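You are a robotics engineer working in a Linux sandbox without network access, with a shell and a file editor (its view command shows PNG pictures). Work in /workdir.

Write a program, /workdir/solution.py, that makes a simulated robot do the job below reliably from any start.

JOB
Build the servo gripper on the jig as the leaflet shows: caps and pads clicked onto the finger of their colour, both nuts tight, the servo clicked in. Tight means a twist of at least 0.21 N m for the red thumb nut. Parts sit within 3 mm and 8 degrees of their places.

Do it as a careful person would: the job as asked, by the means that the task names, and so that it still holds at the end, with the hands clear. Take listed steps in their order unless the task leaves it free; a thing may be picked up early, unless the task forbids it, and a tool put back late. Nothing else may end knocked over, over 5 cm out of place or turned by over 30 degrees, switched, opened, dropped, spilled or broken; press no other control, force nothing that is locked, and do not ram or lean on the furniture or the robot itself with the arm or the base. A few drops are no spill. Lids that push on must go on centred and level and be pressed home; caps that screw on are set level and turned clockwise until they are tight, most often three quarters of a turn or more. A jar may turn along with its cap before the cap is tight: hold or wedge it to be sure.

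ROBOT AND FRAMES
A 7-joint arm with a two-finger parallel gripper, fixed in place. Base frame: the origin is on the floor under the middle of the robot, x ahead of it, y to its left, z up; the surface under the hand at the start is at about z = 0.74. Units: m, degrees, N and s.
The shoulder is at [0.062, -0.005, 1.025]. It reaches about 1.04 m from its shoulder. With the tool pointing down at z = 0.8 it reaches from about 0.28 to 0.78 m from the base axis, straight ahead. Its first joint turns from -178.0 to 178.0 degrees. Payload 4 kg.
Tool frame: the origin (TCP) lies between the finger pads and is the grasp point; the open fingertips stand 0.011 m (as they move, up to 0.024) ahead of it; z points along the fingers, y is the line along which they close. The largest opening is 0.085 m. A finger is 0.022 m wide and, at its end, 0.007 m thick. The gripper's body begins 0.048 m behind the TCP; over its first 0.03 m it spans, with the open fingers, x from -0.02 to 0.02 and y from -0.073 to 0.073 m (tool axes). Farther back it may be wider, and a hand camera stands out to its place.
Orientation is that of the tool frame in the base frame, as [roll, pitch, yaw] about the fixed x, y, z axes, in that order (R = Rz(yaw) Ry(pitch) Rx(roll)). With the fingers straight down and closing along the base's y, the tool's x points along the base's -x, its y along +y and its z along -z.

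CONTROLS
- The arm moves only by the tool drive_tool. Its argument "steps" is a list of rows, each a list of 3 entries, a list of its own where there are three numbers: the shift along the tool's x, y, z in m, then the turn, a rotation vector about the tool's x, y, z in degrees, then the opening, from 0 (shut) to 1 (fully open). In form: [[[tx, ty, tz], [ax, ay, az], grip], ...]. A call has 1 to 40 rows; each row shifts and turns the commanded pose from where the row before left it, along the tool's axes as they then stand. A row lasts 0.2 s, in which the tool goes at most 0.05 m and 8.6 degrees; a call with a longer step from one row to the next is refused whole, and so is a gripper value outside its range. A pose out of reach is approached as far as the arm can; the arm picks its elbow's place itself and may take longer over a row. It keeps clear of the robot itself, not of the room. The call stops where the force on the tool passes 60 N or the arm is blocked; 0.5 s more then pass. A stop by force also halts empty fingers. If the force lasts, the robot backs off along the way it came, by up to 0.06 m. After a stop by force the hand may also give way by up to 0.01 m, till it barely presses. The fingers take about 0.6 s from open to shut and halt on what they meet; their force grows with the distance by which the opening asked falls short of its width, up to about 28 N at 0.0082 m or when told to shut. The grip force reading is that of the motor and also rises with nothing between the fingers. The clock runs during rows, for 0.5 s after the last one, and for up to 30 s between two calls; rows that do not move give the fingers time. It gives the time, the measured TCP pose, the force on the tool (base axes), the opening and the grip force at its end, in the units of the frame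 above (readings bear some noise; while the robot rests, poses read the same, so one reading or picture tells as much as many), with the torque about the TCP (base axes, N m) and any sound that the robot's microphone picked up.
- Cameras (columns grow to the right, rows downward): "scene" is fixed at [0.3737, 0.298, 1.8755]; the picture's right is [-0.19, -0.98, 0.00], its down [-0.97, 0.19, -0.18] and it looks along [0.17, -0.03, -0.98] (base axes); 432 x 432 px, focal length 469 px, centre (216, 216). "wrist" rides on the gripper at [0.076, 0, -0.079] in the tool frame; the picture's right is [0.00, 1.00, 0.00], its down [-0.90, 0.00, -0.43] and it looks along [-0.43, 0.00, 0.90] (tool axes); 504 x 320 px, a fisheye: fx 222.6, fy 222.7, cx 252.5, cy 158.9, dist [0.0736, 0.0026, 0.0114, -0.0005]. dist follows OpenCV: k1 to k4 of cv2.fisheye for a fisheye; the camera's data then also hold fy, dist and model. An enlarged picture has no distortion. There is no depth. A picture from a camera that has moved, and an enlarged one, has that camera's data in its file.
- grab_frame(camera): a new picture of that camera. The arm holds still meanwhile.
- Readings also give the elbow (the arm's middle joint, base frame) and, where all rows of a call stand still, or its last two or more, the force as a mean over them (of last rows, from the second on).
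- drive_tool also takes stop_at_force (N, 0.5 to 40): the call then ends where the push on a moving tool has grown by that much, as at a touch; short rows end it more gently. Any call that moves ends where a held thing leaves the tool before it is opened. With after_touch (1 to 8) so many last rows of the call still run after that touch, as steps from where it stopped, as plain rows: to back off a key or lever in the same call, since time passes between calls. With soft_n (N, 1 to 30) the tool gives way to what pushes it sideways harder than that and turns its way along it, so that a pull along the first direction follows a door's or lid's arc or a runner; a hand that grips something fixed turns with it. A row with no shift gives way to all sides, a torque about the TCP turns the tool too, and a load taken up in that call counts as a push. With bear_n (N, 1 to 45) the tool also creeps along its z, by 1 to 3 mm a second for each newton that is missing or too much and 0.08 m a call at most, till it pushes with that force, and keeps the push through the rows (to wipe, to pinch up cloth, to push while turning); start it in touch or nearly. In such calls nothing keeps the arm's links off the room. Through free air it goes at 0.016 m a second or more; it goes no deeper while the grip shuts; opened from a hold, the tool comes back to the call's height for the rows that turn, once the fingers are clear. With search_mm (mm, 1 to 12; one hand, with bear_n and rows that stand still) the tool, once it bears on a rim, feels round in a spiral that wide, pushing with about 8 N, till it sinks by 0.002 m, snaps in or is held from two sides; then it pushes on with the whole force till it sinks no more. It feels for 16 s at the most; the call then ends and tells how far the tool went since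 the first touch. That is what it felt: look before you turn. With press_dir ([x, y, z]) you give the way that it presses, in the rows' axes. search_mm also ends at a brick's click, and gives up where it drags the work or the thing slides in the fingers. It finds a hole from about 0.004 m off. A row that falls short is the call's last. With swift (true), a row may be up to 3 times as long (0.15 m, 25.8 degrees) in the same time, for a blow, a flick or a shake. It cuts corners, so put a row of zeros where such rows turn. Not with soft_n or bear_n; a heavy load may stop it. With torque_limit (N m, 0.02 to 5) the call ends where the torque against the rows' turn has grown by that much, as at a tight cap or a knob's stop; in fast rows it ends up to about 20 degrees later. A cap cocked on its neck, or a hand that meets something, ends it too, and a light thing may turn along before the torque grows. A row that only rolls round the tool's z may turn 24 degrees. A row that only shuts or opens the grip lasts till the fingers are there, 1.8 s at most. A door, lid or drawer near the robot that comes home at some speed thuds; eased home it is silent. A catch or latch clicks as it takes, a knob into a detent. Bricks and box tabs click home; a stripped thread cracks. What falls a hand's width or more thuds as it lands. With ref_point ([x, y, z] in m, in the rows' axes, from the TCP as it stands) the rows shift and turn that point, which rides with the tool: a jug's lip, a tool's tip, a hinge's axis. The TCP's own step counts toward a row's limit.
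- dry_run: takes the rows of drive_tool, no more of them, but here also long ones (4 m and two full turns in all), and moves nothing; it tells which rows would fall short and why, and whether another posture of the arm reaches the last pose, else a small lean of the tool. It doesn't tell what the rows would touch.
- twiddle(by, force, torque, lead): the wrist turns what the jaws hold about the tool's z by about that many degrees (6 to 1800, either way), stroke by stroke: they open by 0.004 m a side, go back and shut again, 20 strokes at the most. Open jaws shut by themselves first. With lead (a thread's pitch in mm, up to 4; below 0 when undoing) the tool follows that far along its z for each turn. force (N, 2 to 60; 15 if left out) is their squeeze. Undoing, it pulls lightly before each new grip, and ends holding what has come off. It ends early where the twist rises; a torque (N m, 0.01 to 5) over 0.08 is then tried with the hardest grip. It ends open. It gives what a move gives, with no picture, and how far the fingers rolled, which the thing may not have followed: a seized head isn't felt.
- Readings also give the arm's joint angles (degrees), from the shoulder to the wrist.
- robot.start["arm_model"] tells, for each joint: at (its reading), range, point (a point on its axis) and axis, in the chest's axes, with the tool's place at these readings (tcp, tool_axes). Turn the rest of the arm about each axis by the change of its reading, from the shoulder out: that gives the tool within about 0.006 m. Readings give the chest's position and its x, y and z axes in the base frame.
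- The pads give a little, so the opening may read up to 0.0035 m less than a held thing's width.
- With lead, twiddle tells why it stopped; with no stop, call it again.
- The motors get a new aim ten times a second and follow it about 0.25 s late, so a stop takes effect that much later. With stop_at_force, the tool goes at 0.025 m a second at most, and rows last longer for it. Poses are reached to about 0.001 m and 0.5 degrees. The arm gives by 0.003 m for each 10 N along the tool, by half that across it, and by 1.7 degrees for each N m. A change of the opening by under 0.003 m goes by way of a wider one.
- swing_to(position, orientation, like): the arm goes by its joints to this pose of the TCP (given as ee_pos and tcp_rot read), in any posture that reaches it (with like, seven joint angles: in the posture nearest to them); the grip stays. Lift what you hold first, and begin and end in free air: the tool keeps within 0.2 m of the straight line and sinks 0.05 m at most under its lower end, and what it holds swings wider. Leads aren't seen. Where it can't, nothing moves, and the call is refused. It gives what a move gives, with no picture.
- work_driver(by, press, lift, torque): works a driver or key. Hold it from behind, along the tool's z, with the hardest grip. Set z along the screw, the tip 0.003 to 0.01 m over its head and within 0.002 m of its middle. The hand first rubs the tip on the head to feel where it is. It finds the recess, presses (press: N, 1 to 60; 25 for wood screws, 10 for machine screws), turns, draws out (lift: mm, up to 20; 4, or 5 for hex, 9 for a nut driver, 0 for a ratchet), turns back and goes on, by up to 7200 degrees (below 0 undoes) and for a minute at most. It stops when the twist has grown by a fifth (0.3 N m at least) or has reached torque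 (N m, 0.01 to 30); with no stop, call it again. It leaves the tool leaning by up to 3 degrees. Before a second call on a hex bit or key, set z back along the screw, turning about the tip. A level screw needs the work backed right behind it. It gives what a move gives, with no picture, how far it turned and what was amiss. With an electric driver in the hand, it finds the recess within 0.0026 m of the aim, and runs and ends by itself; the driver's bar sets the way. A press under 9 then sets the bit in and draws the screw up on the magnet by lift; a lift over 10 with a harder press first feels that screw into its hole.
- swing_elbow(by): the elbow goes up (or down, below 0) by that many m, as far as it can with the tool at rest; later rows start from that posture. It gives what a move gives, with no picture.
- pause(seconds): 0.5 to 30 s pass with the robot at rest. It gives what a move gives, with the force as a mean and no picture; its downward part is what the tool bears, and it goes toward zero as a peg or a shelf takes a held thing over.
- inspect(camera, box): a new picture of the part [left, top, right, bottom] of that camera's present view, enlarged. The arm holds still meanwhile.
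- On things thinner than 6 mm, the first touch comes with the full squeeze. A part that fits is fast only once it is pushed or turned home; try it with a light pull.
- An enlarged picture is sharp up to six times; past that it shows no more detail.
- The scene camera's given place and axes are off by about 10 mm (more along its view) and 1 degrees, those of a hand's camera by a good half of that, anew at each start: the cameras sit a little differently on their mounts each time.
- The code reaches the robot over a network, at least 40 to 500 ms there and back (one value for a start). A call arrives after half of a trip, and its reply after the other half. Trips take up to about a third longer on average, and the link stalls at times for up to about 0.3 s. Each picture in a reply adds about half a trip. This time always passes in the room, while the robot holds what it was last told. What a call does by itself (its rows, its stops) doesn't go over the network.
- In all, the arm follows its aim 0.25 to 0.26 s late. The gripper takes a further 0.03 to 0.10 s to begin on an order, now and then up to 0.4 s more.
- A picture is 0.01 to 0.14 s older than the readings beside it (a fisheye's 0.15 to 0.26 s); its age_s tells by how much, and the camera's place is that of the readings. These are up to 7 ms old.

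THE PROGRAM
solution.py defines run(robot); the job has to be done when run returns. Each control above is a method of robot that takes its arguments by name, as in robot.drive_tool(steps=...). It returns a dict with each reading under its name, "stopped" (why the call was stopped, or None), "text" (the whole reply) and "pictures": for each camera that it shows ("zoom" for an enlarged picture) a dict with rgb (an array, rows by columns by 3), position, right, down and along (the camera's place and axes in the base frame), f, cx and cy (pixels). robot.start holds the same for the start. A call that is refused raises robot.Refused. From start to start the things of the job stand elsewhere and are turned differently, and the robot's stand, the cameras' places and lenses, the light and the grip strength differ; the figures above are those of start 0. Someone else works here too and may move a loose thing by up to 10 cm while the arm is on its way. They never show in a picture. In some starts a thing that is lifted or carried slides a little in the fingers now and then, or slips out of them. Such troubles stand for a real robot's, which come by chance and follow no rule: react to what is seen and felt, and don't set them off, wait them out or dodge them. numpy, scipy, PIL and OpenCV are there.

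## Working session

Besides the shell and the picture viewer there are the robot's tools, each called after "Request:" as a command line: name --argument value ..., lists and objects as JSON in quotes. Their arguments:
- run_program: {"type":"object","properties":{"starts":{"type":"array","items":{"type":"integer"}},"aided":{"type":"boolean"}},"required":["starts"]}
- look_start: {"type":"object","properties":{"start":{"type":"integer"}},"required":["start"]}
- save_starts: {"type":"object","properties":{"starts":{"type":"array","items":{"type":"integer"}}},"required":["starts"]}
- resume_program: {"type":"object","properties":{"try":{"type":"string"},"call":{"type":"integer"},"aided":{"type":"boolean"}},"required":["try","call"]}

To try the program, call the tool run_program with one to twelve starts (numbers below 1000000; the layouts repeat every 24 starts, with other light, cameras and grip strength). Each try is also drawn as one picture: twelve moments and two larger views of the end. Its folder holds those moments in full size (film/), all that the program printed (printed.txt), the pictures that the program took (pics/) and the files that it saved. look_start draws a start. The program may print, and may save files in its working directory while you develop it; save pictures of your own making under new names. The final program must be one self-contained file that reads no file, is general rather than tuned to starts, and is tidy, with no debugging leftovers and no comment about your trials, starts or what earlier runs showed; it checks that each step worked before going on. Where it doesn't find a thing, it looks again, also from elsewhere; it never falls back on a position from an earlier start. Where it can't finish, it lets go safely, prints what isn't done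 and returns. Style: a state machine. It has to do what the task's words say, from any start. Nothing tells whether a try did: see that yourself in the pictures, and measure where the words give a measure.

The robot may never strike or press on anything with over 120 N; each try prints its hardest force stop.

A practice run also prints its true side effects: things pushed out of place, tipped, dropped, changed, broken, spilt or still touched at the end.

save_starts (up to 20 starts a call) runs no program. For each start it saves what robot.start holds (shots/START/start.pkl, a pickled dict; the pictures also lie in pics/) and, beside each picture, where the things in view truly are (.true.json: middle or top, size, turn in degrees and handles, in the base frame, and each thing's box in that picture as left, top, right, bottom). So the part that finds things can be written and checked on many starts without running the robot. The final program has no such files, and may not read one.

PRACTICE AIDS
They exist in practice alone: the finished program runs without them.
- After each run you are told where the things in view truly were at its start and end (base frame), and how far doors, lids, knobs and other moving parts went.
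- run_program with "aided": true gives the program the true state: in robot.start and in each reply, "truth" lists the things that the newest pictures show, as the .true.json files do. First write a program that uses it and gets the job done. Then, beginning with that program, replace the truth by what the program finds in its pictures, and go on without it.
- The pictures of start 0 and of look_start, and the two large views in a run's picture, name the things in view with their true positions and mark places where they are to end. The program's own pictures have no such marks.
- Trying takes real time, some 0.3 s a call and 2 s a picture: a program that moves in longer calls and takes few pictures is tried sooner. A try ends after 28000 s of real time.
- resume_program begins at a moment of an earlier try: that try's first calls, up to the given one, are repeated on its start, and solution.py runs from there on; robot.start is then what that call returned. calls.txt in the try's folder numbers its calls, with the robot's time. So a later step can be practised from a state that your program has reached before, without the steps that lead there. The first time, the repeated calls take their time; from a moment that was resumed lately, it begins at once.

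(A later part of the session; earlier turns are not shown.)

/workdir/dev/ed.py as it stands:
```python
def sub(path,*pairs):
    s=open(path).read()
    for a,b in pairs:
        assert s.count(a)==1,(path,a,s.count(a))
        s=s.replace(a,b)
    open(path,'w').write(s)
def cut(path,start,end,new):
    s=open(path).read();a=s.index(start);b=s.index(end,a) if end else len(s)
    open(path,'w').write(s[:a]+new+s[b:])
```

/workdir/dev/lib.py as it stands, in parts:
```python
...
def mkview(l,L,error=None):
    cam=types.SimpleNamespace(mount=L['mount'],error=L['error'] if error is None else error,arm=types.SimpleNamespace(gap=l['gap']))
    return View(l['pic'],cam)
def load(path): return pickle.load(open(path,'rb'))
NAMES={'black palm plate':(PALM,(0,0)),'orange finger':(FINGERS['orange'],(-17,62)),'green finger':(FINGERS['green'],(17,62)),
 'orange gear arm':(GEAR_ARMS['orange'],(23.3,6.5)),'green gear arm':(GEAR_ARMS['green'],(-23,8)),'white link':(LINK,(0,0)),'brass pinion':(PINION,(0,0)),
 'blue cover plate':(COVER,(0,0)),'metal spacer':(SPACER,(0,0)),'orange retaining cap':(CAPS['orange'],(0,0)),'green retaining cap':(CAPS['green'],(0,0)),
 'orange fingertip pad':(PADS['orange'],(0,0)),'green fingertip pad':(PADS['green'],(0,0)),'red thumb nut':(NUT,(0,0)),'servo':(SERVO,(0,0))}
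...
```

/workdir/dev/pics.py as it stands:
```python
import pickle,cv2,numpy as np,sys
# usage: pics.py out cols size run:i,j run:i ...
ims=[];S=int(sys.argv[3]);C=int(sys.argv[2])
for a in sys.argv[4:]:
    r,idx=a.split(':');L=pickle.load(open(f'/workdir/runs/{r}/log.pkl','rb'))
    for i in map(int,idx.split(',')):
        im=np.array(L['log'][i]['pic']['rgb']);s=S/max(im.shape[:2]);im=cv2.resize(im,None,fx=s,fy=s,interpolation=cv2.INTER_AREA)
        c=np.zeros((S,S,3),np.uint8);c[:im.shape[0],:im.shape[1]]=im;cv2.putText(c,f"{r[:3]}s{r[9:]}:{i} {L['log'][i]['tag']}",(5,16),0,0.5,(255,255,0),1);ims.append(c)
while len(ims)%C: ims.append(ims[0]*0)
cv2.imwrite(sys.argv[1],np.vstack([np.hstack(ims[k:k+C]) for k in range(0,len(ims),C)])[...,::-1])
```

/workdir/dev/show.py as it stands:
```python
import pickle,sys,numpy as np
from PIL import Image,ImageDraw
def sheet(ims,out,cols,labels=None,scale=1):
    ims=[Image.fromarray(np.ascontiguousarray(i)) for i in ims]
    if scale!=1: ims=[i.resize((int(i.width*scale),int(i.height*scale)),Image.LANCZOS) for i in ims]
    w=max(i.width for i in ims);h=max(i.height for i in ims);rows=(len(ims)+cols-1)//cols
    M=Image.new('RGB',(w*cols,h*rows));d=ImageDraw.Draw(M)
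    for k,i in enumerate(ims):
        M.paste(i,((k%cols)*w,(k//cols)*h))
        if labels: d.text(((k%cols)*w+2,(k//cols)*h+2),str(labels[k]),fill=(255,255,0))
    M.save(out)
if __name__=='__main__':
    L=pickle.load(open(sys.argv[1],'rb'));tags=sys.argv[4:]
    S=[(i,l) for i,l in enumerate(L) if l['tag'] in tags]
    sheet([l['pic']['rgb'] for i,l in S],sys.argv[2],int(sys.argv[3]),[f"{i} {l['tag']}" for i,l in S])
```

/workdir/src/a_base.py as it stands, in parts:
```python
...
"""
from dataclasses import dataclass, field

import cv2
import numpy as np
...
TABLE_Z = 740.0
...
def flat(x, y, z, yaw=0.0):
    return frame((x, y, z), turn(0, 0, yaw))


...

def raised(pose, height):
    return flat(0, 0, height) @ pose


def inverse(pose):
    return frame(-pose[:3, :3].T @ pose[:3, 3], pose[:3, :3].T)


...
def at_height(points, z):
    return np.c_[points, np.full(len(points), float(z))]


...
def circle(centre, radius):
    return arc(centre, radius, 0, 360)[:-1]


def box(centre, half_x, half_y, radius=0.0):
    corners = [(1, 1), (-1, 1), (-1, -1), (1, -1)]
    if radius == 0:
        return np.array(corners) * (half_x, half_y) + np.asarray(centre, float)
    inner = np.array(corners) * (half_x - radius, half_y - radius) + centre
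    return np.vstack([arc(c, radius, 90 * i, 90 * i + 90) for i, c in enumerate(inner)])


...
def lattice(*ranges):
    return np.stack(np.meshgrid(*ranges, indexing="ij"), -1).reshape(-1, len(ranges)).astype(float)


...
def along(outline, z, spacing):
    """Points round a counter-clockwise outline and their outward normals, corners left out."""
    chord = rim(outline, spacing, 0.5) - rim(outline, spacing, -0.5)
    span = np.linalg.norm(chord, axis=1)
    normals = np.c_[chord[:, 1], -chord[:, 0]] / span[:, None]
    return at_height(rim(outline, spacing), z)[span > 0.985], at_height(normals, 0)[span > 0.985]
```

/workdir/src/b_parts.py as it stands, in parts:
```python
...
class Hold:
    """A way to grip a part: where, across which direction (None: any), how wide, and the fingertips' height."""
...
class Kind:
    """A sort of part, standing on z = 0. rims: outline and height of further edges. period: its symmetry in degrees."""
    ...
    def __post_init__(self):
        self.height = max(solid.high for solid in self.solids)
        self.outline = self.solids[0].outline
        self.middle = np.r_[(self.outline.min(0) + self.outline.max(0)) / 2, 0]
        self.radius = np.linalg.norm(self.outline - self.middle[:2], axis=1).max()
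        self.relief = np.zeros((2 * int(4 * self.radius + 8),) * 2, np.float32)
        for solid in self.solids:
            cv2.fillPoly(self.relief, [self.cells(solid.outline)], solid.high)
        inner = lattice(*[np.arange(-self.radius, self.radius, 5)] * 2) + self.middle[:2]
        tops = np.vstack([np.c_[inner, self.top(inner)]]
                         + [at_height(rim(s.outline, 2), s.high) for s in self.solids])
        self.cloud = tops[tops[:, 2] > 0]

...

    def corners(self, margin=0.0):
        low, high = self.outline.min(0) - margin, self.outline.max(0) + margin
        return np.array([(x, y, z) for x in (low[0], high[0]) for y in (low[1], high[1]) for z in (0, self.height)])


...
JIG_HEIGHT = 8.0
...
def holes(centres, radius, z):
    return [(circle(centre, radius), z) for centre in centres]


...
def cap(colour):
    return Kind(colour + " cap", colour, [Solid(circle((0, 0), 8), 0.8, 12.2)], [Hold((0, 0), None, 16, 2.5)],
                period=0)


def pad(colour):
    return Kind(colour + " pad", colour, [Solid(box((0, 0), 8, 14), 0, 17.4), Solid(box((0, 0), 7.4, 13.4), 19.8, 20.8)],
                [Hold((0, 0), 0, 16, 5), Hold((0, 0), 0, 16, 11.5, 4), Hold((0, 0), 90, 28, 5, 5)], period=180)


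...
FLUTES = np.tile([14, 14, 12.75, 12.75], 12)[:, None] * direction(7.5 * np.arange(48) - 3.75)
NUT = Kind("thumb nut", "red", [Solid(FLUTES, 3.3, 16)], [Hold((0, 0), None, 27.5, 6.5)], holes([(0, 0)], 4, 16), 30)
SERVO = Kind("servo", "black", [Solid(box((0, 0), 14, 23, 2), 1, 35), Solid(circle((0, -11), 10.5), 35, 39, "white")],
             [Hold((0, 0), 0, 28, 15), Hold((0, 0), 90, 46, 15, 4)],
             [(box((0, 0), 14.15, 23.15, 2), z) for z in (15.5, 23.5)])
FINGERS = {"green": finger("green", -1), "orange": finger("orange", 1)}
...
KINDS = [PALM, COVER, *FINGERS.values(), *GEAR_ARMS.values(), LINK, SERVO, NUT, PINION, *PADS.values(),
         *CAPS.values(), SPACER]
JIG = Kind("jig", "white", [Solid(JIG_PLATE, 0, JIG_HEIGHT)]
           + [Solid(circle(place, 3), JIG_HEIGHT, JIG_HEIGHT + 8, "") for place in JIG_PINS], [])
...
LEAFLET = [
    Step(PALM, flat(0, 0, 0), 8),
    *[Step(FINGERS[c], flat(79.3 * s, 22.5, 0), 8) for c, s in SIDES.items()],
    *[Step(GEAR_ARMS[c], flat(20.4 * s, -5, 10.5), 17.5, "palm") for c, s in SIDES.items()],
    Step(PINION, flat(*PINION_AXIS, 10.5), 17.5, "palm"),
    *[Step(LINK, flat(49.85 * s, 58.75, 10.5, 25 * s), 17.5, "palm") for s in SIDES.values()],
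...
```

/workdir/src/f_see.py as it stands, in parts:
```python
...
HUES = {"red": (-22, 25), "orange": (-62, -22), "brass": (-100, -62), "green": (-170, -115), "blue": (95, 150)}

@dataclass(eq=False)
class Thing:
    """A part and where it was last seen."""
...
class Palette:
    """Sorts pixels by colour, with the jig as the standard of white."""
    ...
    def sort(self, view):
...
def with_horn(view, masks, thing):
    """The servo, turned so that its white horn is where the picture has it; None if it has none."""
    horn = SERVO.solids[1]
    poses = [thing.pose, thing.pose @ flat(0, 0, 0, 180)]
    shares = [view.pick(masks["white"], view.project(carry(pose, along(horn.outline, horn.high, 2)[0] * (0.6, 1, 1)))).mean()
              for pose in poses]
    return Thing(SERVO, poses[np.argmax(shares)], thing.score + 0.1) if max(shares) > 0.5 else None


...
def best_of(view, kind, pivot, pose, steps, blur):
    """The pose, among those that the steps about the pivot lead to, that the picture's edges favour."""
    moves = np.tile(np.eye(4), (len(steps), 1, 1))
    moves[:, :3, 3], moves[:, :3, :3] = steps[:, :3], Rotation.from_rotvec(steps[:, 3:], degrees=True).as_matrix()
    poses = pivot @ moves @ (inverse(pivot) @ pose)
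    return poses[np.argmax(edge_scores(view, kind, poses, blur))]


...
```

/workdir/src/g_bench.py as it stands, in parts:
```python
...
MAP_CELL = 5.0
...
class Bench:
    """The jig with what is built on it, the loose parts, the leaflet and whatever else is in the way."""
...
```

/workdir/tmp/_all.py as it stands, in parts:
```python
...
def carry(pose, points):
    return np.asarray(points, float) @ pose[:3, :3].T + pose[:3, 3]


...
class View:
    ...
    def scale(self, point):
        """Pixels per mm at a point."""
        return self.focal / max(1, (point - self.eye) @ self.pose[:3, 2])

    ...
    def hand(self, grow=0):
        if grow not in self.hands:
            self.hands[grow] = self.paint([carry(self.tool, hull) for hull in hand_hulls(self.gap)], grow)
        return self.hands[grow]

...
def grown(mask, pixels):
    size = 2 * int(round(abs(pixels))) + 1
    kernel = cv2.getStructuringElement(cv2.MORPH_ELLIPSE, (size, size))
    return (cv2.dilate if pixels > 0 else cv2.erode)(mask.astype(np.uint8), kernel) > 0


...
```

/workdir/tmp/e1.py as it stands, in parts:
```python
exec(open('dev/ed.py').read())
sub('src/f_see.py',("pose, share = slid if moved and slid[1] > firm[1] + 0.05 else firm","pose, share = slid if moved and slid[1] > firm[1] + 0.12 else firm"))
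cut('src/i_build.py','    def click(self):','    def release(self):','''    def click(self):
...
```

```bash
cd /workdir && sed -n '/== 19/,$p' runs/013_start5/detail.txt | cut -c1-170 | head -30; sed -n '/== 16/,/== 17/p' runs/013_start5/detail.txt | cut -c1-200 | tail -45; ls runs/013_start5 runs/013_start5/film
```

```text
== 19 servo call 550 clock 986.7 real 1818 q [ 10.  72. -98. 106.  71.  92. 156.]
  choose
  unwind
   #551 990s d12 F[-0.7 0.7 0.3] Tz 0.01 g85.0 at[304 316 1040] aim[0.7 0.6 0.0 -0.2 -0.1 0.3] q7 163 
   #552 999s swing_to F[0.7 0.5 -0.1] Tz -0.01 g85.0 at[305 316 1040] aim[-0.1 -0.2 0.3 -0.0 -0.3 -0.2] q7 -1 
  choose
  approach
   #553 1004s d21 F[-0.2 0.2 0.0] Tz 0.00 g85.0 at[566 175 854] aim[-0.0 0.3 0.3 0.3 0.2 -0.0] q7 77 
   #554 1005s pause F[-0.8 -0.3 0.2] Tz -0.03 g85.0 at[566 175 854] aim[-0.0 0.4 -0.2 0.2 0.2 -0.0] q7 77 
    settle pic75 share 0.65 score 1.00 at 293.12 -12.04 moved 1.1
  pick builds=True cost 1.4 lean 0 twist 80 open 38 hold [0 0]
   #556 1007s d5 F[-0.1 0.1 -0.1] Tz -0.03 g38.6 rel[0.2 0.3 -74.9 0.3 0.2 0.3] aim[0.2 0.3 0.1 0.3 0.2 0.3] q7 78 
   #557 1010s d10 F[0.0 0.0 -0.1] Tz 0.01 g38.6 rel[-0.1 -0.2 -25.4 0.3 0.1 0.3] aim[-0.1 -0.2 0.6 0.3 0.1 0.3] q7 78 
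   #558 1012s d11 F[-0.1 0.4 0.6] Tz -0.02 g38.6 rel[0.1 -0.3 1.3 0.3 0.1 0.3] aim[0.1 -0.3 1.3 0.3 0.1 0.3] q7 78 
   #559 1014s d1 F[0.1 0.1 2.2] Tz -0.02 g27.9 rel[0.0 -0.1 0.3 0.3 0.2 -0.2] aim[0.0 -0.1 0.3 0.3 0.2 -0.2] q7 78 
   #560 1015s d4 F[-0.6 0.4 0.0] Tz -0.02 g27.9 rel[0.4 0.1 -24.8 0.3 0.2 -0.2] aim[0.4 0.1 0.2 0.3 0.2 -0.2] q7 78 
  carry_over
   #561 1018s d16 F[-0.4 -0.7 -0.2] Tz 0.01 g0.2 at[349 370 833] aim[0.0 0.0 0.0 0.0 0.0 0.0] q7 2 stopped in row 16: the held thing left the tool; the commanded pose is 
  lost
   #562 1020s d3 F[0.2 0.0 0.1] Tz -0.04 g0.2 at[350 370 904] aim[0.1 0.6 -1.1 0.1 0.1 0.0] q7 1 
   #563 1021s d1 F[-0.5 -0.6 0.2] Tz 0.01 g85.5 at[349 370 904] aim[-0.1 -0.1 -0.7 -0.3 -0.1 -0.0] q7 0 
  choose
  search
   #565 1024s d10 F[-0.5 -1.4 0.1] Tz -0.02 g85.5 at[356 372 960] aim[-0.2 0.6 -0.1 -0.3 0.2 -0.3] q7 5 
   #566 1025s pause F[0.3 0.3 -0.1] Tz -0.02 g85.5 at[356 372 960] aim[-0.2 0.5 -0.2 -0.3 0.1 -0.3] q7 5 
  choose
  search
   #568 1027s d8 F[-0.7 -0.9 0.5] Tz -0.03 g85.5 at[273 296 959] aim[-0.5 -0.2 1.0 -0.4 0.1 -0.1] q7 2 
   #569 1028s pause F[-0.1 0.1 0.0] Tz 0.02 g85.5 at[273 296 959] aim[-0.5 -0.2 1.1 -0.4 0.1 -0.1] q7 2 
  choose
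   #409 663s d5 F[0.3 0.6 0.1] Tz -0.01 g65.9 rel[0.7 0.9 -74.7 0.3 -0.1 0.1] aim[0.7 0.9 0.3 0.3 -0.1 0.1] q7 130 
   #410 666s d13 F[-0.2 0.1 0.6] Tz -0.01 g65.9 rel[0.0 -0.3 -13.5 0.3 -0.1 0.1] aim[0.0 -0.3 0.5 0.3 -0.1 0.1] q7 128 
   #411 668s d6 F[-0.2 0.7 -0.4] Tz 0.02 g65.9 rel[0.2 0.0 0.5 0.3 -0.1 0.1] aim[0.2 0.0 0.5 0.3 -0.1 0.1] q7 128 
   #412 669s d1 F[-0.2 -1.0 -0.1] Tz 0.01 g56.2 rel[0.2 -0.1 0.6 0.3 -0.1 0.1] aim[0.2 -0.1 0.6 0.3 -0.1 0.1] q7 128 
   #413 671s d4 F[-0.2 -0.1 -1.1] Tz -0.01 g56.2 rel[-0.0 0.3 -25.2 0.3 -0.1 0.1] aim[-0.0 0.3 -0.2 0.3 -0.1 0.1] q7 128 
  carry_over
   #414 677s d28 F[0.0 -0.5 -0.7] Tz 0.03 g56.2 at[360 390 819] aim[-0.9 -0.9 -1.0 -0.3 0.0 -0.2] q7 -19 
  align
   #415 678s pause F[-0.3 0.5 -1.0] Tz 0.03 g56.2 at[360 390 819] aim[-1.0 -1.0 -0.9 -0.3 0.0 -0.2] q7 -19 
    held_pose pic64 share 0.56 mid-shift(tool) 1.49 -0.16 0.02 turn 0.03 1.07 -0.90 gap 56.2
  insert
   #417 681s d4 F[-0.3 -0.7 0.6] Tz -0.02 g56.2 rel[-0.6 -1.2 -20.3 -0.1 0.6 -0.3] aim[0.0 0.0 0.0 0.0 0.0 0.0] q7 -19 STOP4
   #418 682s d3 F[0.0 -0.1 -1.4] Tz 0.00 g56.2 rel[-0.6 -1.2 -27.9 -0.5 -0.0 -0.2] aim[0.1 -0.0 0.1 -0.4 -0.6 0.1] q7 -19 
  align
   #419 683s pause F[-0.6 0.2 -1.1] Tz -0.04 g56.2 at[360 390 818] aim[0.1 0.1 0.2 -0.4 -0.6 0.1] q7 -19 
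    held_pose pic65 share 0.58 mid-shift(tool) -0.01 0.04 0.12 turn 0.00 0.06 0.06 gap 56.2
  insert
   #421 686s d4 F[0.2 -1.0 0.0] Tz -0.01 g56.2 rel[-0.5 -0.3 -20.7 -0.4 -0.1 0.2] aim[0.0 0.0 0.0 0.0 0.0 0.0] q7 -19 STOP4
   #422 689s d3 F[1.0 0.4 1.8] Tz 0.01 g56.2 rel[2.4 -0.3 -3.4 -0.4 0.9 -0.6] aim[0.0 0.0 0.0 0.0 0.0 0.0] q7 -19 the tool went since the first touch: [0.0003, 0.0004, -0.0153] / stopped in row 3: it 
   #423 691s d7 F[0.2 -0.1 -0.7] Tz 0.03 g56.2 rel[2.4 -0.7 -28.2 -0.4 0.9 -0.6] aim[0.4 -0.4 -0.1 0.0 0.0 0.0] q7 -19 
  align
   #424 692s pause F[-0.7 0.8 -1.5] Tz 0.00 g56.2 at[362 392 818] aim[0.5 -0.4 0.2 0.0 0.0 0.0] q7 -19 
    held_pose pic66 share 0.60 mid-shift(tool) -0.14 -0.03 0.14 turn -0.00 0.04 0.06 gap 56.2
  insert
   #426 695s d5 F[-0.1 0.0 -0.6] Tz -0.01 g56.2 rel[0.2 -0.3 -20.5 -0.1 0.2 -0.1] aim[0.0 0.0 0.0 0.0 0.0 0.0] q7 -19 STOP5
   #427 696s d3 F[-0.9 0.0 -0.6] Tz 0.01 g56.2 rel[0.3 -0.2 -28.8 0.0 0.1 -0.1] aim[0.2 0.1 -0.8 0.1 -0.1 -0.0] q7 -18 
  align
   #428 698s pause F[0.5 -0.5 -0.6] Tz -0.02 g56.2 at[361 390 819] aim[0.1 0.1 -0.5 -0.0 -0.1 -0.0] q7 -18 
    held_pose pic67 share 0.60 mid-shift(tool) -0.07 -0.06 0.07 turn 0.04 0.01 0.01 gap 56.2
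  insert
   #430 700s d4 F[0.6 1.8 1.2] Tz 0.04 g56.2 rel[0.8 -0.3 -19.2 0.1 0.5 -0.2] aim[0.4 -0.1 -0.4 0.0 0.1 -0.0] q7 -19 
   #431 701s d1 F[1.8 2.1 3.9] Tz 0.00 g56.2 rel[0.8 0.1 -19.2 0.4 0.5 -0.1] aim[0.6 0.0 -0.6 0.2 0.2 -0.0] q7 -18 
   #432 702s d1 F[1.6 3.6 1.7] Tz 0.01 g56.2 rel[0.8 0.2 -19.4 0.2 0.4 -0.2] aim[0.6 0.1 -0.7 0.1 0.2 -0.1] q7 -18 
   #433 703s d1 F[2.4 3.7 3.1] Tz 0.04 g56.2 rel[0.8 0.2 -19.1 0.2 0.6 -0.2] aim[0.7 0.1 -0.7 0.1 0.3 -0.1] q7 -18 
   #434 704s d1 F[4.2 4.0 4.2] Tz 0.00 g56.2 rel[0.7 -0.3 -19.4 -0.2 0.3 0.1] aim[1.1 -0.3 -1.4 -0.2 0.3 0.1] q7 -19 
   #435 705s d5 F[0.3 1.6 1.0] Tz -0.03 g56.2 rel[1.4 0.0 -18.0 -0.2 0.3 -0.2] aim[0.0 0.0 0.0 0.0 0.0 0.0] q7 -19 STOP5
   #436 723s d3 F[2.8 4.4 4.0] Tz -0.82 g56.2 rel[2.9 0.2 -2.3 0.3 0.8 -1.9] aim[0.0 0.0 0.0 0.0 0.0 0.0] q7 -17 the tool went since the first touch: [0.0006, 0.0001, -0.0008]
  release
   #437 724s d1 F[1.6 5.8 4.9] Tz -0.82 g56.2 rel[2.9 0.3 -2.3 0.3 0.8 -1.9] aim[-0.1 0.1 0.0 0.0 0.0 0.0] q7 -17 
   #438 726s d1 F[0.1 -0.8 0.1] Tz 0.01 g66.5 rel[2.5 0.3 -2.2 0.4 0.7 -1.8] aim[-0.5 0.1 0.1 0.1 -0.1 0.1] q7 -17 
   #439 727s d6 F[0.3 0.2 0.6] Tz 0.00 g66.5 rel[-0.3 0.3 -58.7 -0.1 0.7 -3.2] aim[-2.1 -0.0 3.5 -0.4 -0.1 -1.3] q7 -15 
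  check
   #440 728s d1 F[-0.1 0.1 -0.9] Tz -0.01 g85.4 at[362 389 850] aim[-2.3 1.2 3.4 -0.4 -0.1 -1.3] q7 -15 
    locate cover pic68 share 0.79 off 0.5 -0.6 -0.0 -0.0 0.0 0.5
== 17 thumb nut call 441 clock 728.3 real 1036 q [ 42.  38. -16.  92.  12.  52. -15.]
runs/013_start5:
calls.txt
detail.txt
film
film.png
log.pkl
pics
printed.txt
snap0.pkl
snap1.pkl
snap10.pkl
snap11.pkl
snap12.pkl
snap13.pkl
snap14.pkl
snap15.pkl
snap16.pkl
snap17.pkl
snap18.pkl
snap19.pkl
snap2.pkl
snap3.pkl
snap4.pkl
snap5.pkl
snap6.pkl
snap7.pkl
snap8.pkl
snap9.pkl
solution.py
start.pkl

runs/013_start5/film:
00_0s.png
01_35s.png
02_91s.png
03_136s.png
04_191s.png
05_264s.png
06_370s.png
07_510s.png
08_702s.png
09_820s.png
10_960s.png
11_1113s.png
```

```bash
cd /workdir && python3 dev/pics.py tmp/m.png 4 400 013_start1:74,75,76,77,78 013_start5:64,76,77 && python3 - <<'EOF'
import pickle
for r,idx in (('013_start1',(75,77,78,86)),('013_start5',(64,76,77,78))):
    L=pickle.load(open(f'/workdir/runs/{r}/log.pkl','rb'))
    for i in idx:
        t=L['log'][i]['truth']
        if i==idx[0]: print(str(t)[:900])
        for x in (t['things'] if isinstance(t,dict) and 'things' in t else t or []):
            if any(k in x['name'] for k in ('nut','servo','cover')): print(r,i,{k:v for k,v in x.items() if k not in ('box',)})
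EOF
```

```text
[{'name': 'black palm plate', 'centre': [0.364, 0.393, 0.767], 'size': [0.056, 0.186, 0.038], 'yaw': -45.0, 'tilt': 0, 'foot_top_z': [0.748, 0.786]}, {'name': 'orange finger', 'centre': [0.468, 0.408, 0.762], 'size': [0.054, 0.144, 0.028], 'yaw': -45.0, 'tilt': 0, 'foot_top_z': [0.748, 0.776]}, {'name': 'orange gear arm', 'centre': [0.396, 0.364, 0.764], 'size': [0.09, 0.058, 0.01], 'yaw': -45.0, 'tilt': 0, 'foot_top_z': [0.759, 0.769]}, {'name': 'white link', 'centre': [0.371, 0.469, 0.764], 'size': [0.083, 0.018, 0.01], 'yaw': 111.0, 'tilt': 0, 'foot_top_z': [0.759, 0.769]}, {'name': 'green finger', 'centre': [0.379, 0.496, 0.762], 'size': [0.054, 0.144, 0.028], 'yaw': -45.0, 'tilt': 0, 'foot_top_z': [0.748, 0.776]}, {'name': 'green gear arm', 'centre': [0.335, 0.425, 0.764], 'size': [0.09, 0.058, 0.01], 'yaw': -44.0, 'tilt': 0, 'foot_top_z': [0.759, 0.769]}, {'name': 'white link', 'ce
013_start1 75 {'name': 'blue cover plate', 'centre': [0.365, 0.393, 0.777], 'size': [0.056, 0.186, 0.014], 'yaw': -45.0, 'tilt': 0, 'foot_top_z': [0.77, 0.784]}
013_start1 77 {'name': 'blue cover plate', 'centre': [0.365, 0.393, 0.777], 'size': [0.056, 0.186, 0.014], 'yaw': -45.0, 'tilt': 0, 'foot_top_z': [0.77, 0.784]}
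013_start1 78 {'name': 'blue cover plate', 'centre': [0.365, 0.393, 0.777], 'size': [0.056, 0.186, 0.014], 'yaw': -45.0, 'tilt': 0, 'foot_top_z': [0.77, 0.784]}
013_start1 86 {'name': 'blue cover plate', 'centre': [0.365, 0.393, 0.777], 'size': [0.056, 0.186, 0.014], 'yaw': -45.0, 'tilt': 0, 'foot_top_z': [0.77, 0.784]}
[{'name': 'black palm plate', 'centre': [0.364, 0.392, 0.767], 'size': [0.056, 0.186, 0.038], 'yaw': -45.0, 'tilt': 0, 'foot_top_z': [0.748, 0.786]}, {'name': 'orange finger', 'centre': [0.468, 0.408, 0.762], 'size': [0.054, 0.144, 0.028], 'yaw': -45.0, 'tilt': 0, 'foot_top_z': [0.748, 0.776]}, {'name': 'orange gear arm', 'centre': [0.396, 0.363, 0.764], 'size': [0.09, 0.058, 0.01], 'yaw': -45.0, 'tilt': 0, 'foot_top_z': [0.759, 0.769]}, {'name': 'white link', 'centre': [0.441, 0.399, 0.764], 'size': [0.083, 0.018, 0.01], 'yaw': -20.0, 'tilt': 0, 'foot_top_z': [0.759, 0.769]}, {'name': 'green finger', 'centre': [0.379, 0.496, 0.762], 'size': [0.054, 0.144, 0.028], 'yaw': -45.0, 'tilt': 0, 'foot_top_z': [0.748, 0.776]}, {'name': 'green gear arm', 'centre': [0.335, 0.425, 0.764], 'size': [0.09, 0.058, 0.01], 'yaw': -45.0, 'tilt': 0, 'foot_top_z': [0.759, 0.769]}, {'name': 'white link', 'ce
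013_start5 64 {'name': 'blue cover plate', 'centre': [0.361, 0.391, 0.802], 'size': [0.056, 0.186, 0.014], 'yaw': -45.0, 'tilt': 0, 'foot_top_z': [0.795, 0.809]}
013_start5 76 {'name': 'blue cover plate', 'centre': [0.364, 0.392, 0.777], 'size': [0.056, 0.186, 0.014], 'yaw': -45.0, 'tilt': 0, 'foot_top_z': [0.77, 0.784]}
013_start5 77 {'name': 'blue cover plate', 'centre': [0.364, 0.392, 0.777], 'size': [0.056, 0.186, 0.014], 'yaw': -45.0, 'tilt': 0, 'foot_top_z': [0.77, 0.784]}
013_start5 78 {'name': 'blue cover plate', 'centre': [0.364, 0.392, 0.777], 'size': [0.056, 0.186, 0.014], 'yaw': -45.0, 'tilt': 0, 'foot_top_z': [0.77, 0.784]}
```

View /workdir/tmp/m.png

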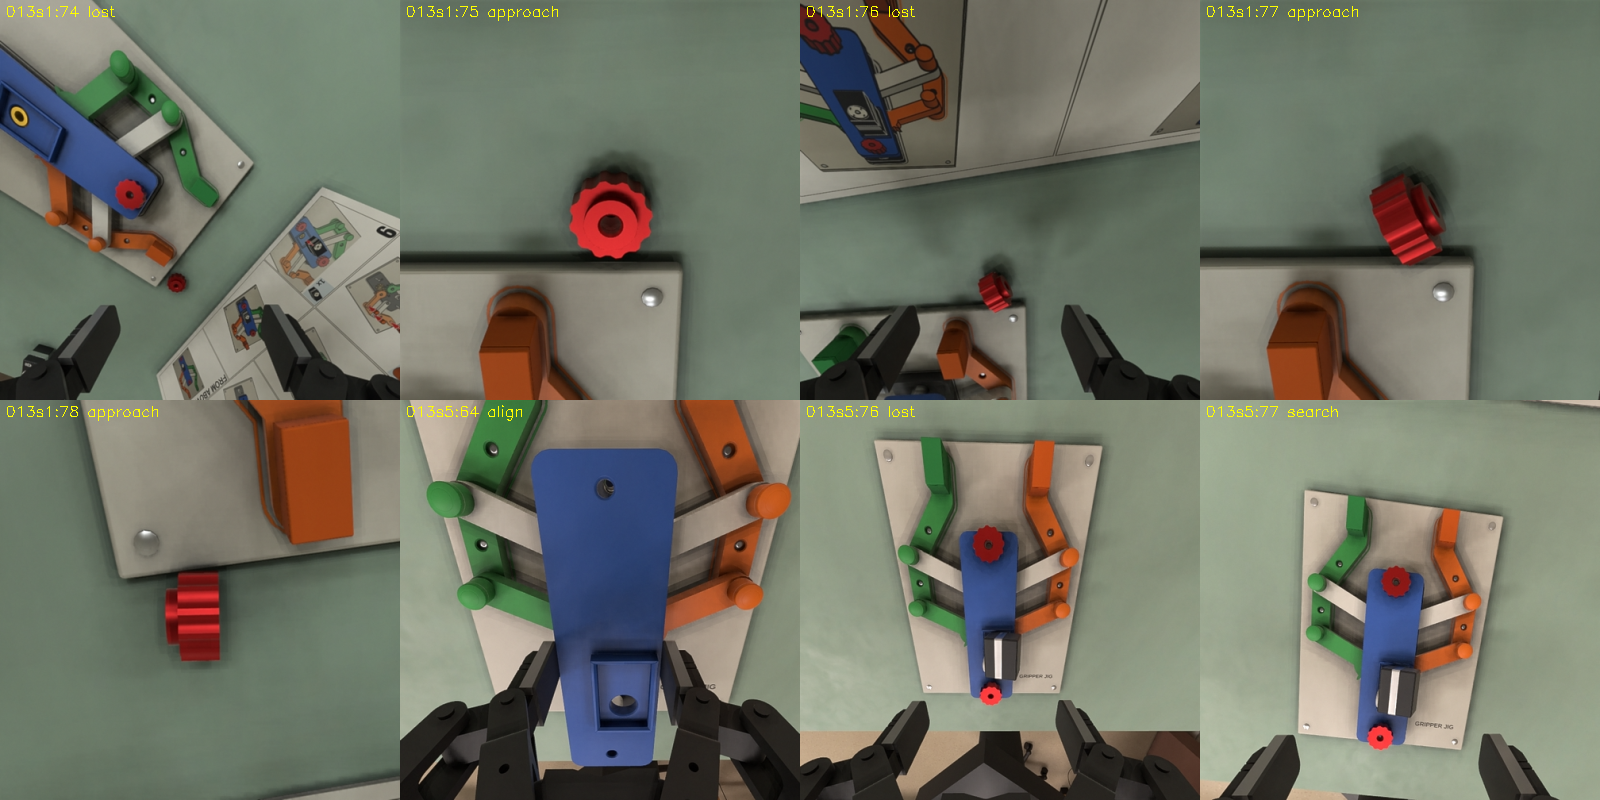

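```bash
cd /workdir && cat > tmp/s1.py <<'EOF'
__name__='x'
exec(open('/workdir/dev/lib.py').read())
TN={v[0].name:(k,v[1]) for k,v in NAMES.items()}
for r in sorted(glob.glob('/workdir/runs/013*')):
    L=load(r+'/log.pkl');prev=None;out=[]
    for i,l in enumerate(L['log']):
        if l['tag']!='align': continue
        if prev==l['step']: continue
        prev=l['step']
        k=LEAFLET[l['step']].kind;n,o=TN[k.name]
        P=l['pose']@l['grip']
        c=carry(P,(*o,0))
        ts=[t for t in l['truth'] or [] if t['name']==n]
        if not ts: out.append(f'{k.name}:?');continue
        t=min(ts,key=lambda t:np.linalg.norm(np.array(t['centre'][:2])*1e3-c[:2]))
        e=np.r_[np.array(t['centre'][:2])*1e3-c[:2],t['foot_top_z'][0]*1e3-c[2]]
        e=e@l['pose'][:3,:3]
        if np.abs(e).max()>1.6 or t['tilt']>1: out.append(f"[{i} {k.name} e {e.round(1)} tilt {t['tilt']}]")
        else: out.append('.')
    print(r[-10:],' '.join(out))
print(L['log'][10]['pic']['rgb'].shape,L['log'][6]['pic']['rgb'].shape)
EOF
python3 tmp/s1.py; grep -h "held_pose" runs/013*/detail.txt | awk '{print $4}' | sort -n | head -20 | tr '\n' ' '; echo; grep -h "locate" runs/013*/detail.txt | sed 's/pic[0-9]*//' | awk '{for(i=1;i<=NF;i++) if($i=="share") print $(i+1),$0}' | sort -n | head -14;  grep -h "settle" runs/013*/detail.txt | sort -k4 -n | head -14
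```

```text
013_start0 . . . . . . . . green pad:? . . . . . . . . thumb nut:? thumb nut:? servo:?
013_start1 . . . . . . . [40 link e [-2.2 -0.   0.1] tilt 0] . . . . . . . . . thumb nut:?
013_start3 . . . . . . . . green pad:? . . . . . . . . thumb nut:? thumb nut:? servo:?
013_start4 . . . . . . . . . . . . . . . . . thumb nut:? thumb nut:? servo:?
013_start5 . [17 green finger e [-1.6  0.3 -0. ] tilt 0] . . . . . . green pad:? . . . . . . . [64 cover e [-1.6  0.   3.3] tilt 0] thumb nut:? thumb nut:?
013_start6 . . . . . . . . green pad:? . . . . . . . . thumb nut:? thumb nut:? servo:?
(504, 504, 3) (504, 504, 3)
0.56 0.58 0.60 0.60 0.68 0.68 0.69 0.70 0.71 0.71 0.73 0.73 0.74 0.74 0.74 0.75 0.75 0.76 0.76 0.76 
0.58     locate green cap  share 0.58 off -0.7 -0.3 0.0 -0.0 -0.0 0.3
0.58     locate green cap  share 0.58 off 0.5 0.1 0.0 -0.0 0.0 0.1
0.59     locate green cap  share 0.59 off -0.1 0.5 0.0 -0.0 -0.0 -0.1
0.59     locate servo  share 0.59 off -0.1 0.9 -0.0 0.0 0.0 -0.0
0.61     locate palm  share 0.61 off -0.5 -0.1 0.0 0.0 0.0 -0.5
0.62     locate servo  share 0.62 off 0.2 0.8 -0.0 0.0 0.0 0.1
0.65     locate green pad  share 0.65 off 0.7 0.2 0.0 -0.0 -0.0 0.7
0.65     locate palm  share 0.65 off 0.0 -0.1 0.0 0.0 -0.0 0.3
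0.66     locate servo  share 0.66 off 0.4 -0.5 -0.0 0.0 0.0 -0.1
0.67     locate servo  share 0.67 off -0.1 0.3 -0.0 -0.0 0.0 -0.3
0.70     locate green pad  share 0.70 off -0.3 0.5 0.0 -0.0 0.0 1.3
0.70     locate orange pad  share 0.70 off -0.5 -0.4 0.0 -0.0 -0.0 0.1
0.71     locate orange pad  share 0.71 off 0.6 0.7 0.0 -0.0 -0.0 -0.1
0.72     locate green pad  share 0.72 off -0.4 1.2 0.0 -0.0 -0.0 -0.1
    settle pic21 share 0.00 score 0.90 at 169.76 -85.73 moved 3.6
    settle pic37 share 0.00 score 0.82 at -180.81 117.25 moved 3.0
    settle pic20 share 0.05 score 0.86 at 139.64 -92.46 moved 5.9
    settle pic65 share 0.30 score 0.91 at -243.73 -50.84 moved 2.3
    settle pic78 share 0.39 score 0.71 at 83.99 177.87 moved 3.5
    settle pic86 share 0.44 score 0.84 at 82.96 178.31 moved 0.4
    settle pic84 share 0.45 score 0.68 at 83.02 175.91 moved 1.3
    settle pic77 share 0.50 score 0.71 at 83.53 181.33 moved 3.2
    settle pic43 share 0.59 score 0.96 at 179.60 73.29 moved 0.4
    settle pic16 share 0.60 score 0.82 at -396.41 -24.14 moved 2.2
    settle pic42 share 0.61 score 0.96 at 370.28 73.15 moved 0.2
    settle pic75 share 0.61 score 0.91 at 79.27 187.21 moved 0.3
    settle pic77 share 0.62 score 0.96 at 163.63 110.97 moved 0.2
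    settle pic78 share 0.63 score 1.00 at 402.06 205.67 moved 0.5
```

```bash
cd /workdir && cp -r src tmp/src_013 && cat > tmp/e2.py <<'EOF'
exec(open('dev/ed.py').read())
sub('src/a_base.py',("from dataclasses import dataclass, field\n","from dataclasses import dataclass, field\nfrom functools import cached_property\n"),
('''def raised(pose, height):''','''def nudges(steps):
    poses = np.tile(np.eye(4), (len(steps), 1, 1))
    poses[:, :3, 3], poses[:, :3, :3] = steps[:, :3], Rotation.from_rotvec(steps[:, 3:], degrees=True).as_matrix()
    return poses


def raised(pose, height):'''))
sub('src/f_see.py',('''    moves = np.tile(np.eye(4), (len(steps), 1, 1))
    moves[:, :3, 3], moves[:, :3, :3] = steps[:, :3], Rotation.from_rotvec(steps[:, 3:], degrees=True).as_matrix()
    poses = pivot @ moves @ (inverse(pivot) @ pose)
''','''    poses = pivot @ nudges(steps) @ (inverse(pivot) @ pose)
'''))
sub('src/b_parts.py',
('''        for solid in self.solids:
            cv2.fillPoly(self.relief, [self.cells(solid.outline)], solid.high)
''','''        self.underside = np.full_like(self.relief, np.inf)
        for solid in self.solids:
            cv2.fillPoly(self.relief, [self.cells(solid.outline)], solid.high)
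        for solid in sorted(self.solids, key=lambda solid: -solid.low):
            cv2.fillPoly(self.underside, [self.cells(solid.outline)], solid.low)
'''),
('''    def corners(self, margin=0.0):''','''    def contains(self, points):
        cells = self.cells(points)
        return (points[:, 2] < self.top(points)) & (points[:, 2] > self.underside[cells[:, 1], cells[:, 0]])

    def bares(self, points, normals):
        return self.contains(points - 0.45 * normals) & ~self.contains(points + 0.45 * normals)

    @cached_property
    def skin(self):
        """One row for each square mm of the surface, shuffled: point, normal and index into PAINTS."""
        rows = []
        for solid in self.solids:
            inner = lattice(*map(np.arange, solid.outline.min(0) + 0.5, solid.outline.max(0)))
            sides, outward = along(solid.outline, 0, 1)
            faces = [(at_height(inner, solid.low), -UP), (at_height(inner, solid.high), UP)]
            faces += [(sides + z * UP, outward) for z in np.arange(solid.low + 0.5, solid.high)]
            for points, normals in faces:
                face = np.c_[points, normals + 0 * points, np.full(len(points), PAINTS.index(solid.colour))]
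                rows.append(face[self.bares(points, normals)])
        return np.random.default_rng(0).permutation(np.vstack(rows)).astype(np.float32)

    @cached_property
    def creases(self):
        """One row for each mm of the level edges, shuffled: point, direction and the normals of both faces."""
        rows = []
        for solid in self.solids:
            for z, face in ((solid.low, -UP), (solid.high, UP)):
                points, outward = along(solid.outline, z, 1)
                other = np.where(self.bares(points - 0.5 * outward, face)[:, None], face, outward)
                rows.append(np.c_[points, np.cross(UP, outward), outward, other][self.bares(points - face, outward)])
        for outline, z in self.rims:
            points, outward = along(outline, z, 1)
            face = (UP if z > 1 else -UP) + 0 * points
            rows.append(np.c_[points, np.cross(UP, outward), face, face])
        return np.random.default_rng(0).permutation(np.vstack(rows)).astype(np.float32)

    def corners(self, margin=0.0):'''),
('''@dataclass
class Solid:''','''UP = np.array([0, 0, 1.0])
PAINTS = [None, "white", ""]


@dataclass
class Solid:'''),
('''[Hold((0, 0), None, 16, 2.5)],
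                period=0)''','''[Hold((0, 0), None, 16, 2.5)],
                holes([(0, 0)], 4.2, 0.8), 0)'''),
('''Hold((0, 0), 90, 28, 5, 5)], period=180)''','''Hold((0, 0), 90, 28, 5, 5)],
                [(box((0, 0), 3.3, 9.3), 0)], 180)'''),
('''Solid(box((0, 0), 7.4, 13.4), 19.8, 20.8)],''','''Solid(box((0, 0), 7.4, 13.4), 17.4, 20.8)],'''),
('''[Solid(FLUTES, 3.3, 16)], [Hold((0, 0), None, 27.5, 6.5)], holes([(0, 0)], 4, 16), 30)''','''[Solid(FLUTES, 3.3, 16), Solid(circle((0, 0), 8), 0, 3.3)],
           [Hold((0, 0), None, 27.5, 6.5)], holes([(0, 0)], 4, 16) + holes([(0, 0)], 3.5, 0), 30)'''),
('''[Solid(box((0, 0), 14, 23, 2), 1, 35), Solid(circle((0, -11), 10.5), 35, 39, "white")],
             [Hold((0, 0), 0, 28, 15), Hold((0, 0), 90, 46, 15, 4)],
             [(box((0, 0), 14.15, 23.15, 2), z) for z in (15.5, 23.5)])''','''[Solid(CASE, 1, 15.5), Solid(CASE, 15.5, 23.5, "white"), Solid(CASE, 23.5, 35),
                                Solid(circle((0, -11), 10.5), 35, 39, "white")],
             [Hold((0, 0), 0, 28, 15), Hold((0, 0), 90, 46, 15, 4)])'''),
('SERVO = Kind(','CASE = box((0, 0), 14, 23, 2)\nSERVO = Kind('),
('''        for solid in self.solids:
            cv2.fillPoly(self.relief, [self.cells(solid.outline)], solid.high)
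''','''        for solid in self.solids:
            if solid.low > 0 or solid is self.solids[0]:
                cv2.fillPoly(self.relief, [self.cells(solid.outline)], solid.high)
'''),
)
sub('src/f_see.py',("horn = SERVO.solids[1]","horn = SERVO.solids[-1]"))
EOF
python3 tmp/e2.py && cat > src/g_fallen.py <<'EOF'


# ---------------------------------------------------------------- finding a part that has fallen

def scenery(view, bench):
    """What a picture should show: a mask for each colour, the height at each pixel and where there are edges."""
    colours, faces = np.zeros((2, *view.shape), np.uint8)
    heights = np.full(view.shape, TABLE_Z, np.float32)
    names = ["table", "black", "white", "", *HUES]
    solids = [(thing, solid) for thing in [bench.plate] + bench.built + bench.loose for solid in thing.kind.solids]
    layers = [(thing.pose[2, 3] + z, number, z) for number, (thing, solid) in enumerate(solids)
              for z in np.linspace(solid.low, solid.high, 2 + int((solid.high - solid.low) / 1.5))]
    for height, number, z in sorted(layers):
        thing, solid = solids[number]
        pixels = view.project(carry(thing.pose, at_height(solid.outline, z)))
        outline = [np.clip(np.rint(pixels), -20000, 20000).astype(np.int32)]
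        cv2.fillPoly(colours, outline, names.index(thing.kind.colour if solid.colour is None else solid.colour))
        cv2.fillPoly(faces, outline, 1 + 2 * number + (z == solid.high))
        cv2.fillPoly(heights, outline, height)
    seams = cv2.morphologyEx(faces, cv2.MORPH_GRADIENT, np.ones((3, 3), np.uint8)) > 0
    return {name: colours == index for index, name in enumerate(names)}, heights, seams


class Sight:
    """A picture, set against what is known to stand there: its evidence for a stray part of some kind."""

    def __init__(self, view, bench, kind, spot):
        self.view, self.kind, self.scale = view, kind, view.scale(spot)
        masks = bench.palette.sort(view)
        expected, self.heights, seams = scenery(view, bench)
        grey = masks["white"] | masks["black"] | masks["table"]
        usual = np.any([masks.get(name, grey) & grown(zone, 1.5 * self.scale) for name, zone in expected.items()], 0)
        ground = view.ground(lattice(*map(range, view.shape))[:, ::-1], TABLE_Z).reshape(*view.shape, 3)
        blind = view.hand(4) | view.paint([bench.board], 2) | (expected["table"] & ~bench.was_bare(ground))
        paints = [np.where(masks[name], np.where(usual, 0.1, 1), np.where(usual, -1, -0.3))
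                  for name in (kind.colour, "white")]
        paints.append(np.where(np.any([masks[name] for name in HUES], 0), -1, np.where(usual, -0.1, 0.7)))
        self.paints = np.dstack(paints).astype(np.float32) * ~blind[..., None]
        self.edge_heights = np.where(blind | grown(seams, 0.7 * self.scale), np.inf, self.heights).astype(np.float32)
        self.focus(1.0)

    def focus(self, blur):
        """Prepares the evidence, blurred by so many mm."""
        sigma = max(0.8, blur * self.scale)
        self.areas = np.dstack([cv2.GaussianBlur(self.paints, (0, 0), sigma), self.heights])
        down, across = np.gradient(cv2.GaussianBlur(self.view.level, (0, 0), sigma) * sigma, axis=(0, 1))
        self.edges = np.dstack([(down * down).sum(2), (down * across).sum(2), (across * across).sum(2),
                                self.edge_heights]).astype(np.float32)

    def scores(self, poses, count):
        """For each pose: the areas and the edges, in square mm, that speak for it less those that speak against it."""
        view, skin, creases = self.view, self.kind.skin[:count], self.kind.creases[:count]
        local = (inverse(view.pose) @ poses).astype(np.float32)
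        eyes = -np.einsum("nij,ni->nj", local[:, :3, :3], local[:, :3, 3])

        def project(points):
            seen = (local[:, :3, :3].reshape(-1, 3) @ points.T).reshape(len(poses), 3, -1) + local[:, :3, 3:]
            return [seen[:, k] / seen[:, 2] * float(view.focal) + float(view.centre[k]) for k in (0, 1)]

        def facing(points, normals):
            return (eyes @ normals.T - (points * normals).sum(1)) / np.linalg.norm(eyes, axis=1)[:, None]

        def read(image, points, pixels):
            values = cv2.remap(image, *pixels, cv2.INTER_NEAREST, borderValue=(0, 0, 0, np.inf))
            return values, poses[:, 2, :3] @ points.T + poses[:, 2, 3:] > values[..., 3] - 1.5

        values, shown = read(self.areas, skin[:, :3], project(skin[:, :3]))
        paint = values[:, np.arange(len(skin)), skin[:, 6].astype(int)]
        areas = (np.maximum(facing(skin[:, :3], skin[:, 3:6]), 0) * np.where(shown, paint, -0.1)).mean(1)
        points = creases[:, :3]
        pixels = project(points)
        x, y = (ahead - here for ahead, here in zip(project(points + creases[:, 3:6]), pixels))
        values, shown = read(self.edges, points, pixels)
        length = np.sqrt(x * x + y * y) + 1e-6
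        strength = np.sqrt(np.abs(values[..., 0] * x * x - 2 * values[..., 1] * x * y + values[..., 2] * y * y)) / length
        shown &= np.maximum(facing(points, creases[:, 6:9]), facing(points, creases[:, 9:])) > 0.05
        edges = (shown * length * (strength / (strength + 0.04) - 0.35)).mean(1) / self.scale
        return areas * len(self.kind.skin) + 3 * edges * len(self.kind.creases)

    def suspects(self):
        """Places where the picture has something like the part that is not known to be there, the likeliest first."""
        paint = self.paints[..., PAINTS.index(self.kind.solids[0].colour)]
        odd = cv2.GaussianBlur(np.float32(paint > 0.5), (0, 0), 4 * self.scale)
        spots = []
        while odd.max() > 0.15 and len(spots) < 3:
            row, column = np.unravel_index(odd.argmax(), odd.shape)
            spots.append(self.view.ground((column, row), self.heights[row, column] + 8)[0])
            cv2.circle(odd, (int(column), int(row)), int(self.scale * (self.kind.radius + 15)), 0, -1)
        return spots


def fallen_pose(sights, kind, spot):
    """The pose near the spot, in any attitude, that the pictures agree on best; and its score against the best possible."""
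    random = np.random.default_rng(0)
    centre = flat(*kind.skin[:, :3].mean(0))
    size = kind.radius + 5

    def score(poses, count):
        return sum(sight.scores(poses @ inverse(centre), count) for sight in sights) / len(sights)

    def climb(poses, rounds, reach, count):
        for stride in np.geomspace(*reach, rounds):
            steps = random.normal(size=(24 * len(poses), 6)) * stride * np.repeat([0.7, 60 / size], 3)
            steps *= random.random(steps.shape) < 0.6
            steps[::24] = 0
            tries = np.repeat(poses, 24, 0) @ nudges(steps)
            scores = score(tries, count).reshape(-1, 24)
            poses = tries[24 * np.arange(len(poses)) + scores.argmax(1)]
        return poses[np.argsort(-scores.max(1))]

    for sight in sights:
        sight.focus(2.0)
    poses = np.tile(np.eye(4), (6000, 1, 1))
    poses[:, :3, :3] = Rotation.random(len(poses), random_state=0).as_matrix()
    if kind.radius > 30:
        level = nudges(random.normal(size=(5000, 6)) * (0, 0, 0, 10, 10, 0))
        poses[:5000] = nudges(np.c_[np.zeros((5000, 5)), random.uniform(0, 360, 5000)]) @ level
    poses[:, :3, 3] = spot + random.normal(size=(len(poses), 3)) * (3 + size / 3, 3 + size / 3, 7)
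    poses = climb(poses[np.argsort(-score(poses, 120))[:48]], 7, (5, 2), 150)
    for sight in sights:
        sight.focus(0.8)
    poses = climb(poses[:16], 7, (2.5, 0.8), 250)
    flips = nudges(np.c_[np.zeros((24, 3)), Rotation.create_group("O").as_rotvec(degrees=True)])
    poses = climb(np.vstack([poses[1:4], poses[0] @ flips]), 7, (2.5, 0.8), 250)
    for sight in sights:
        sight.focus(0.4)
    poses = climb(poses[:6], 10, (1.2, 0.25), 800)
    return poses[0] @ inverse(centre), score(poses[:1], 2000)[0] / (len(kind.skin) / 4)
EOF
cat >> src/g_bench.py <<'EOF'

    def cells(self, points):
        """The columns and rows of the map at which these points lie."""
        return (points - self.places[0, 0]) @ self.plate.pose[:3, :2] / MAP_CELL

    def was_bare(self, points):
        """Whether these points lie on the table, clear of the things that are not part of the job."""
        top = cv2.fillConvexPoly(np.zeros(self.clutter.shape, np.uint8),
                                 np.rint(self.cells(at_height(self.edge, 0))).astype(np.int32), 1)
        bare = grown(top, -1) & ~grown(grown(self.clutter, -1), 5)
        return cv2.remap(np.uint8(bare), self.cells(points).astype(np.float32), None, cv2.INTER_NEAREST) > 0
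EOF
cat >> dev/lib.py <<'EOF'
KN={k.name:k for k in KINDS}
def mkbench(S):
    pal=Palette.__new__(Palette);pal.__dict__.update(S['palette'])
    b=Bench.__new__(Bench);b.__dict__.update(S['bench']);b.palette=pal;b.plate=Thing(JIG,raised(b.jig,-JIG_HEIGHT))
    b.loose=[Thing(KN[n],p,s) for n,p,s in S['loose']];b.built=[Thing(KN[n],p,s) for n,p,s in S['built']]
    return b
def draw(v,k,pose,up=1):
    im=cv2.resize(v.rgb.astype(np.uint8),None,fx=up,fy=up,interpolation=cv2.INTER_CUBIC);c=k.creases;eye=carry(inverse(pose),v.eye)
    vis=np.maximum(((eye-c[:,:3])*c[:,6:9]).sum(1),((eye-c[:,:3])*c[:,9:]).sum(1))>0
    for p,z in zip((v.project(carry(pose,c[vis,:3]))+0.5)*up-0.5,c[vis,2]): cv2.circle(im,tuple(np.rint(p).astype(int).tolist()),1,(0,255,255) if z<3.5 else (255,255,0),-1)
    return im
def tile(ims,path,cols,S=300):
    out=[]
    for im in ims:
        im,txt=im if isinstance(im,tuple) else (im,'')
        s=S/max(im.shape[:2]);im=cv2.resize(np.ascontiguousarray(im),None,fx=s,fy=s,interpolation=cv2.INTER_AREA)
        c=np.zeros((S,S,3),np.uint8);c[:im.shape[0],:im.shape[1]]=im[:S,:S];cv2.putText(c,txt,(3,13),0,0.42,(255,255,255),1);out.append(c)
    while len(out)%cols: out.append(out[0]*0)
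    cv2.imwrite(path,np.vstack([np.hstack(out[k:k+cols]) for k in range(0,len(out),cols)])[...,::-1])
EOF
cat > tmp/f1.py <<'EOF'
__name__='x'
exec(open('/workdir/dev/lib.py').read())
ims=[]
for r,snap,k,wide,idx in (('013_start1',18,NUT,74,(74,75)),('013_start1',18,NUT,80,(78,84,86)),('013_start5',19,SERVO,77,(76,77,78))):
    L=load(f'/workdir/runs/{r}/log.pkl');b=mkbench(load(f'/workdir/runs/{r}/snap{snap}.pkl'));b.loose=[t for t in b.loose if t.kind is not k]
    v=mkview(L['log'][wide],L);t=time.time();s=Sight(v,b,k,b.jig[:3,3]);sp=s.suspects();print(np.round(sp),time.time()-t)
    ims.append(np.uint8(127+127*s.paints))
    ss=[Sight(mkview(L['log'][i],L),b,k,sp[0]) for i in idx]
    t=time.time();p,q=fallen_pose(ss,k,sp[0]);print(q,p[:3,2].round(2),p[:3,3].round(1),time.time()-t)
    ims+=[draw(s.view,k,p,2) for s in (ss*2)[:3]]
tile(ims,'tmp/m.png',4,400)
EOF
python3 tmp/f1.py
```

```text
Traceback (most recent call last):
  File "/workdir/tmp/f1.py", line 6, in <module>
    v=mkview(L['log'][wide],L);t=time.time();s=Sight(v,b,k,b.jig[:3,3]);sp=s.suspects();print(np.round(sp),time.time()-t)
                                               ~~~~~^^^^^^^^^^^^^^^^^^^
  File "/workdir/tmp/_all.py", line 1234, in __init__
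    expected, self.heights, seams = scenery(view, bench)
                                    ~~~~~~~^^^^^^^^^^^^^
  File "/workdir/tmp/_all.py", line 1222, in scenery
    cv2.fillPoly(faces, outline, 1 + 2 * number + (z == solid.high))
    ~~~~~~~~~~~~^^^^^^^^^^^^^^^^^^^^^^^^^^^^^^^^^^^^^^^^^^^^^^^^^^^^
cv2.error: OpenCV(4.12.0) :-1: error: (-5:Bad argument) in function 'fillPoly'
> Overload resolution failed:
>  - Scalar value for argument 'color' is not numeric
>  - Scalar value for argument 'color' is not numeric
```

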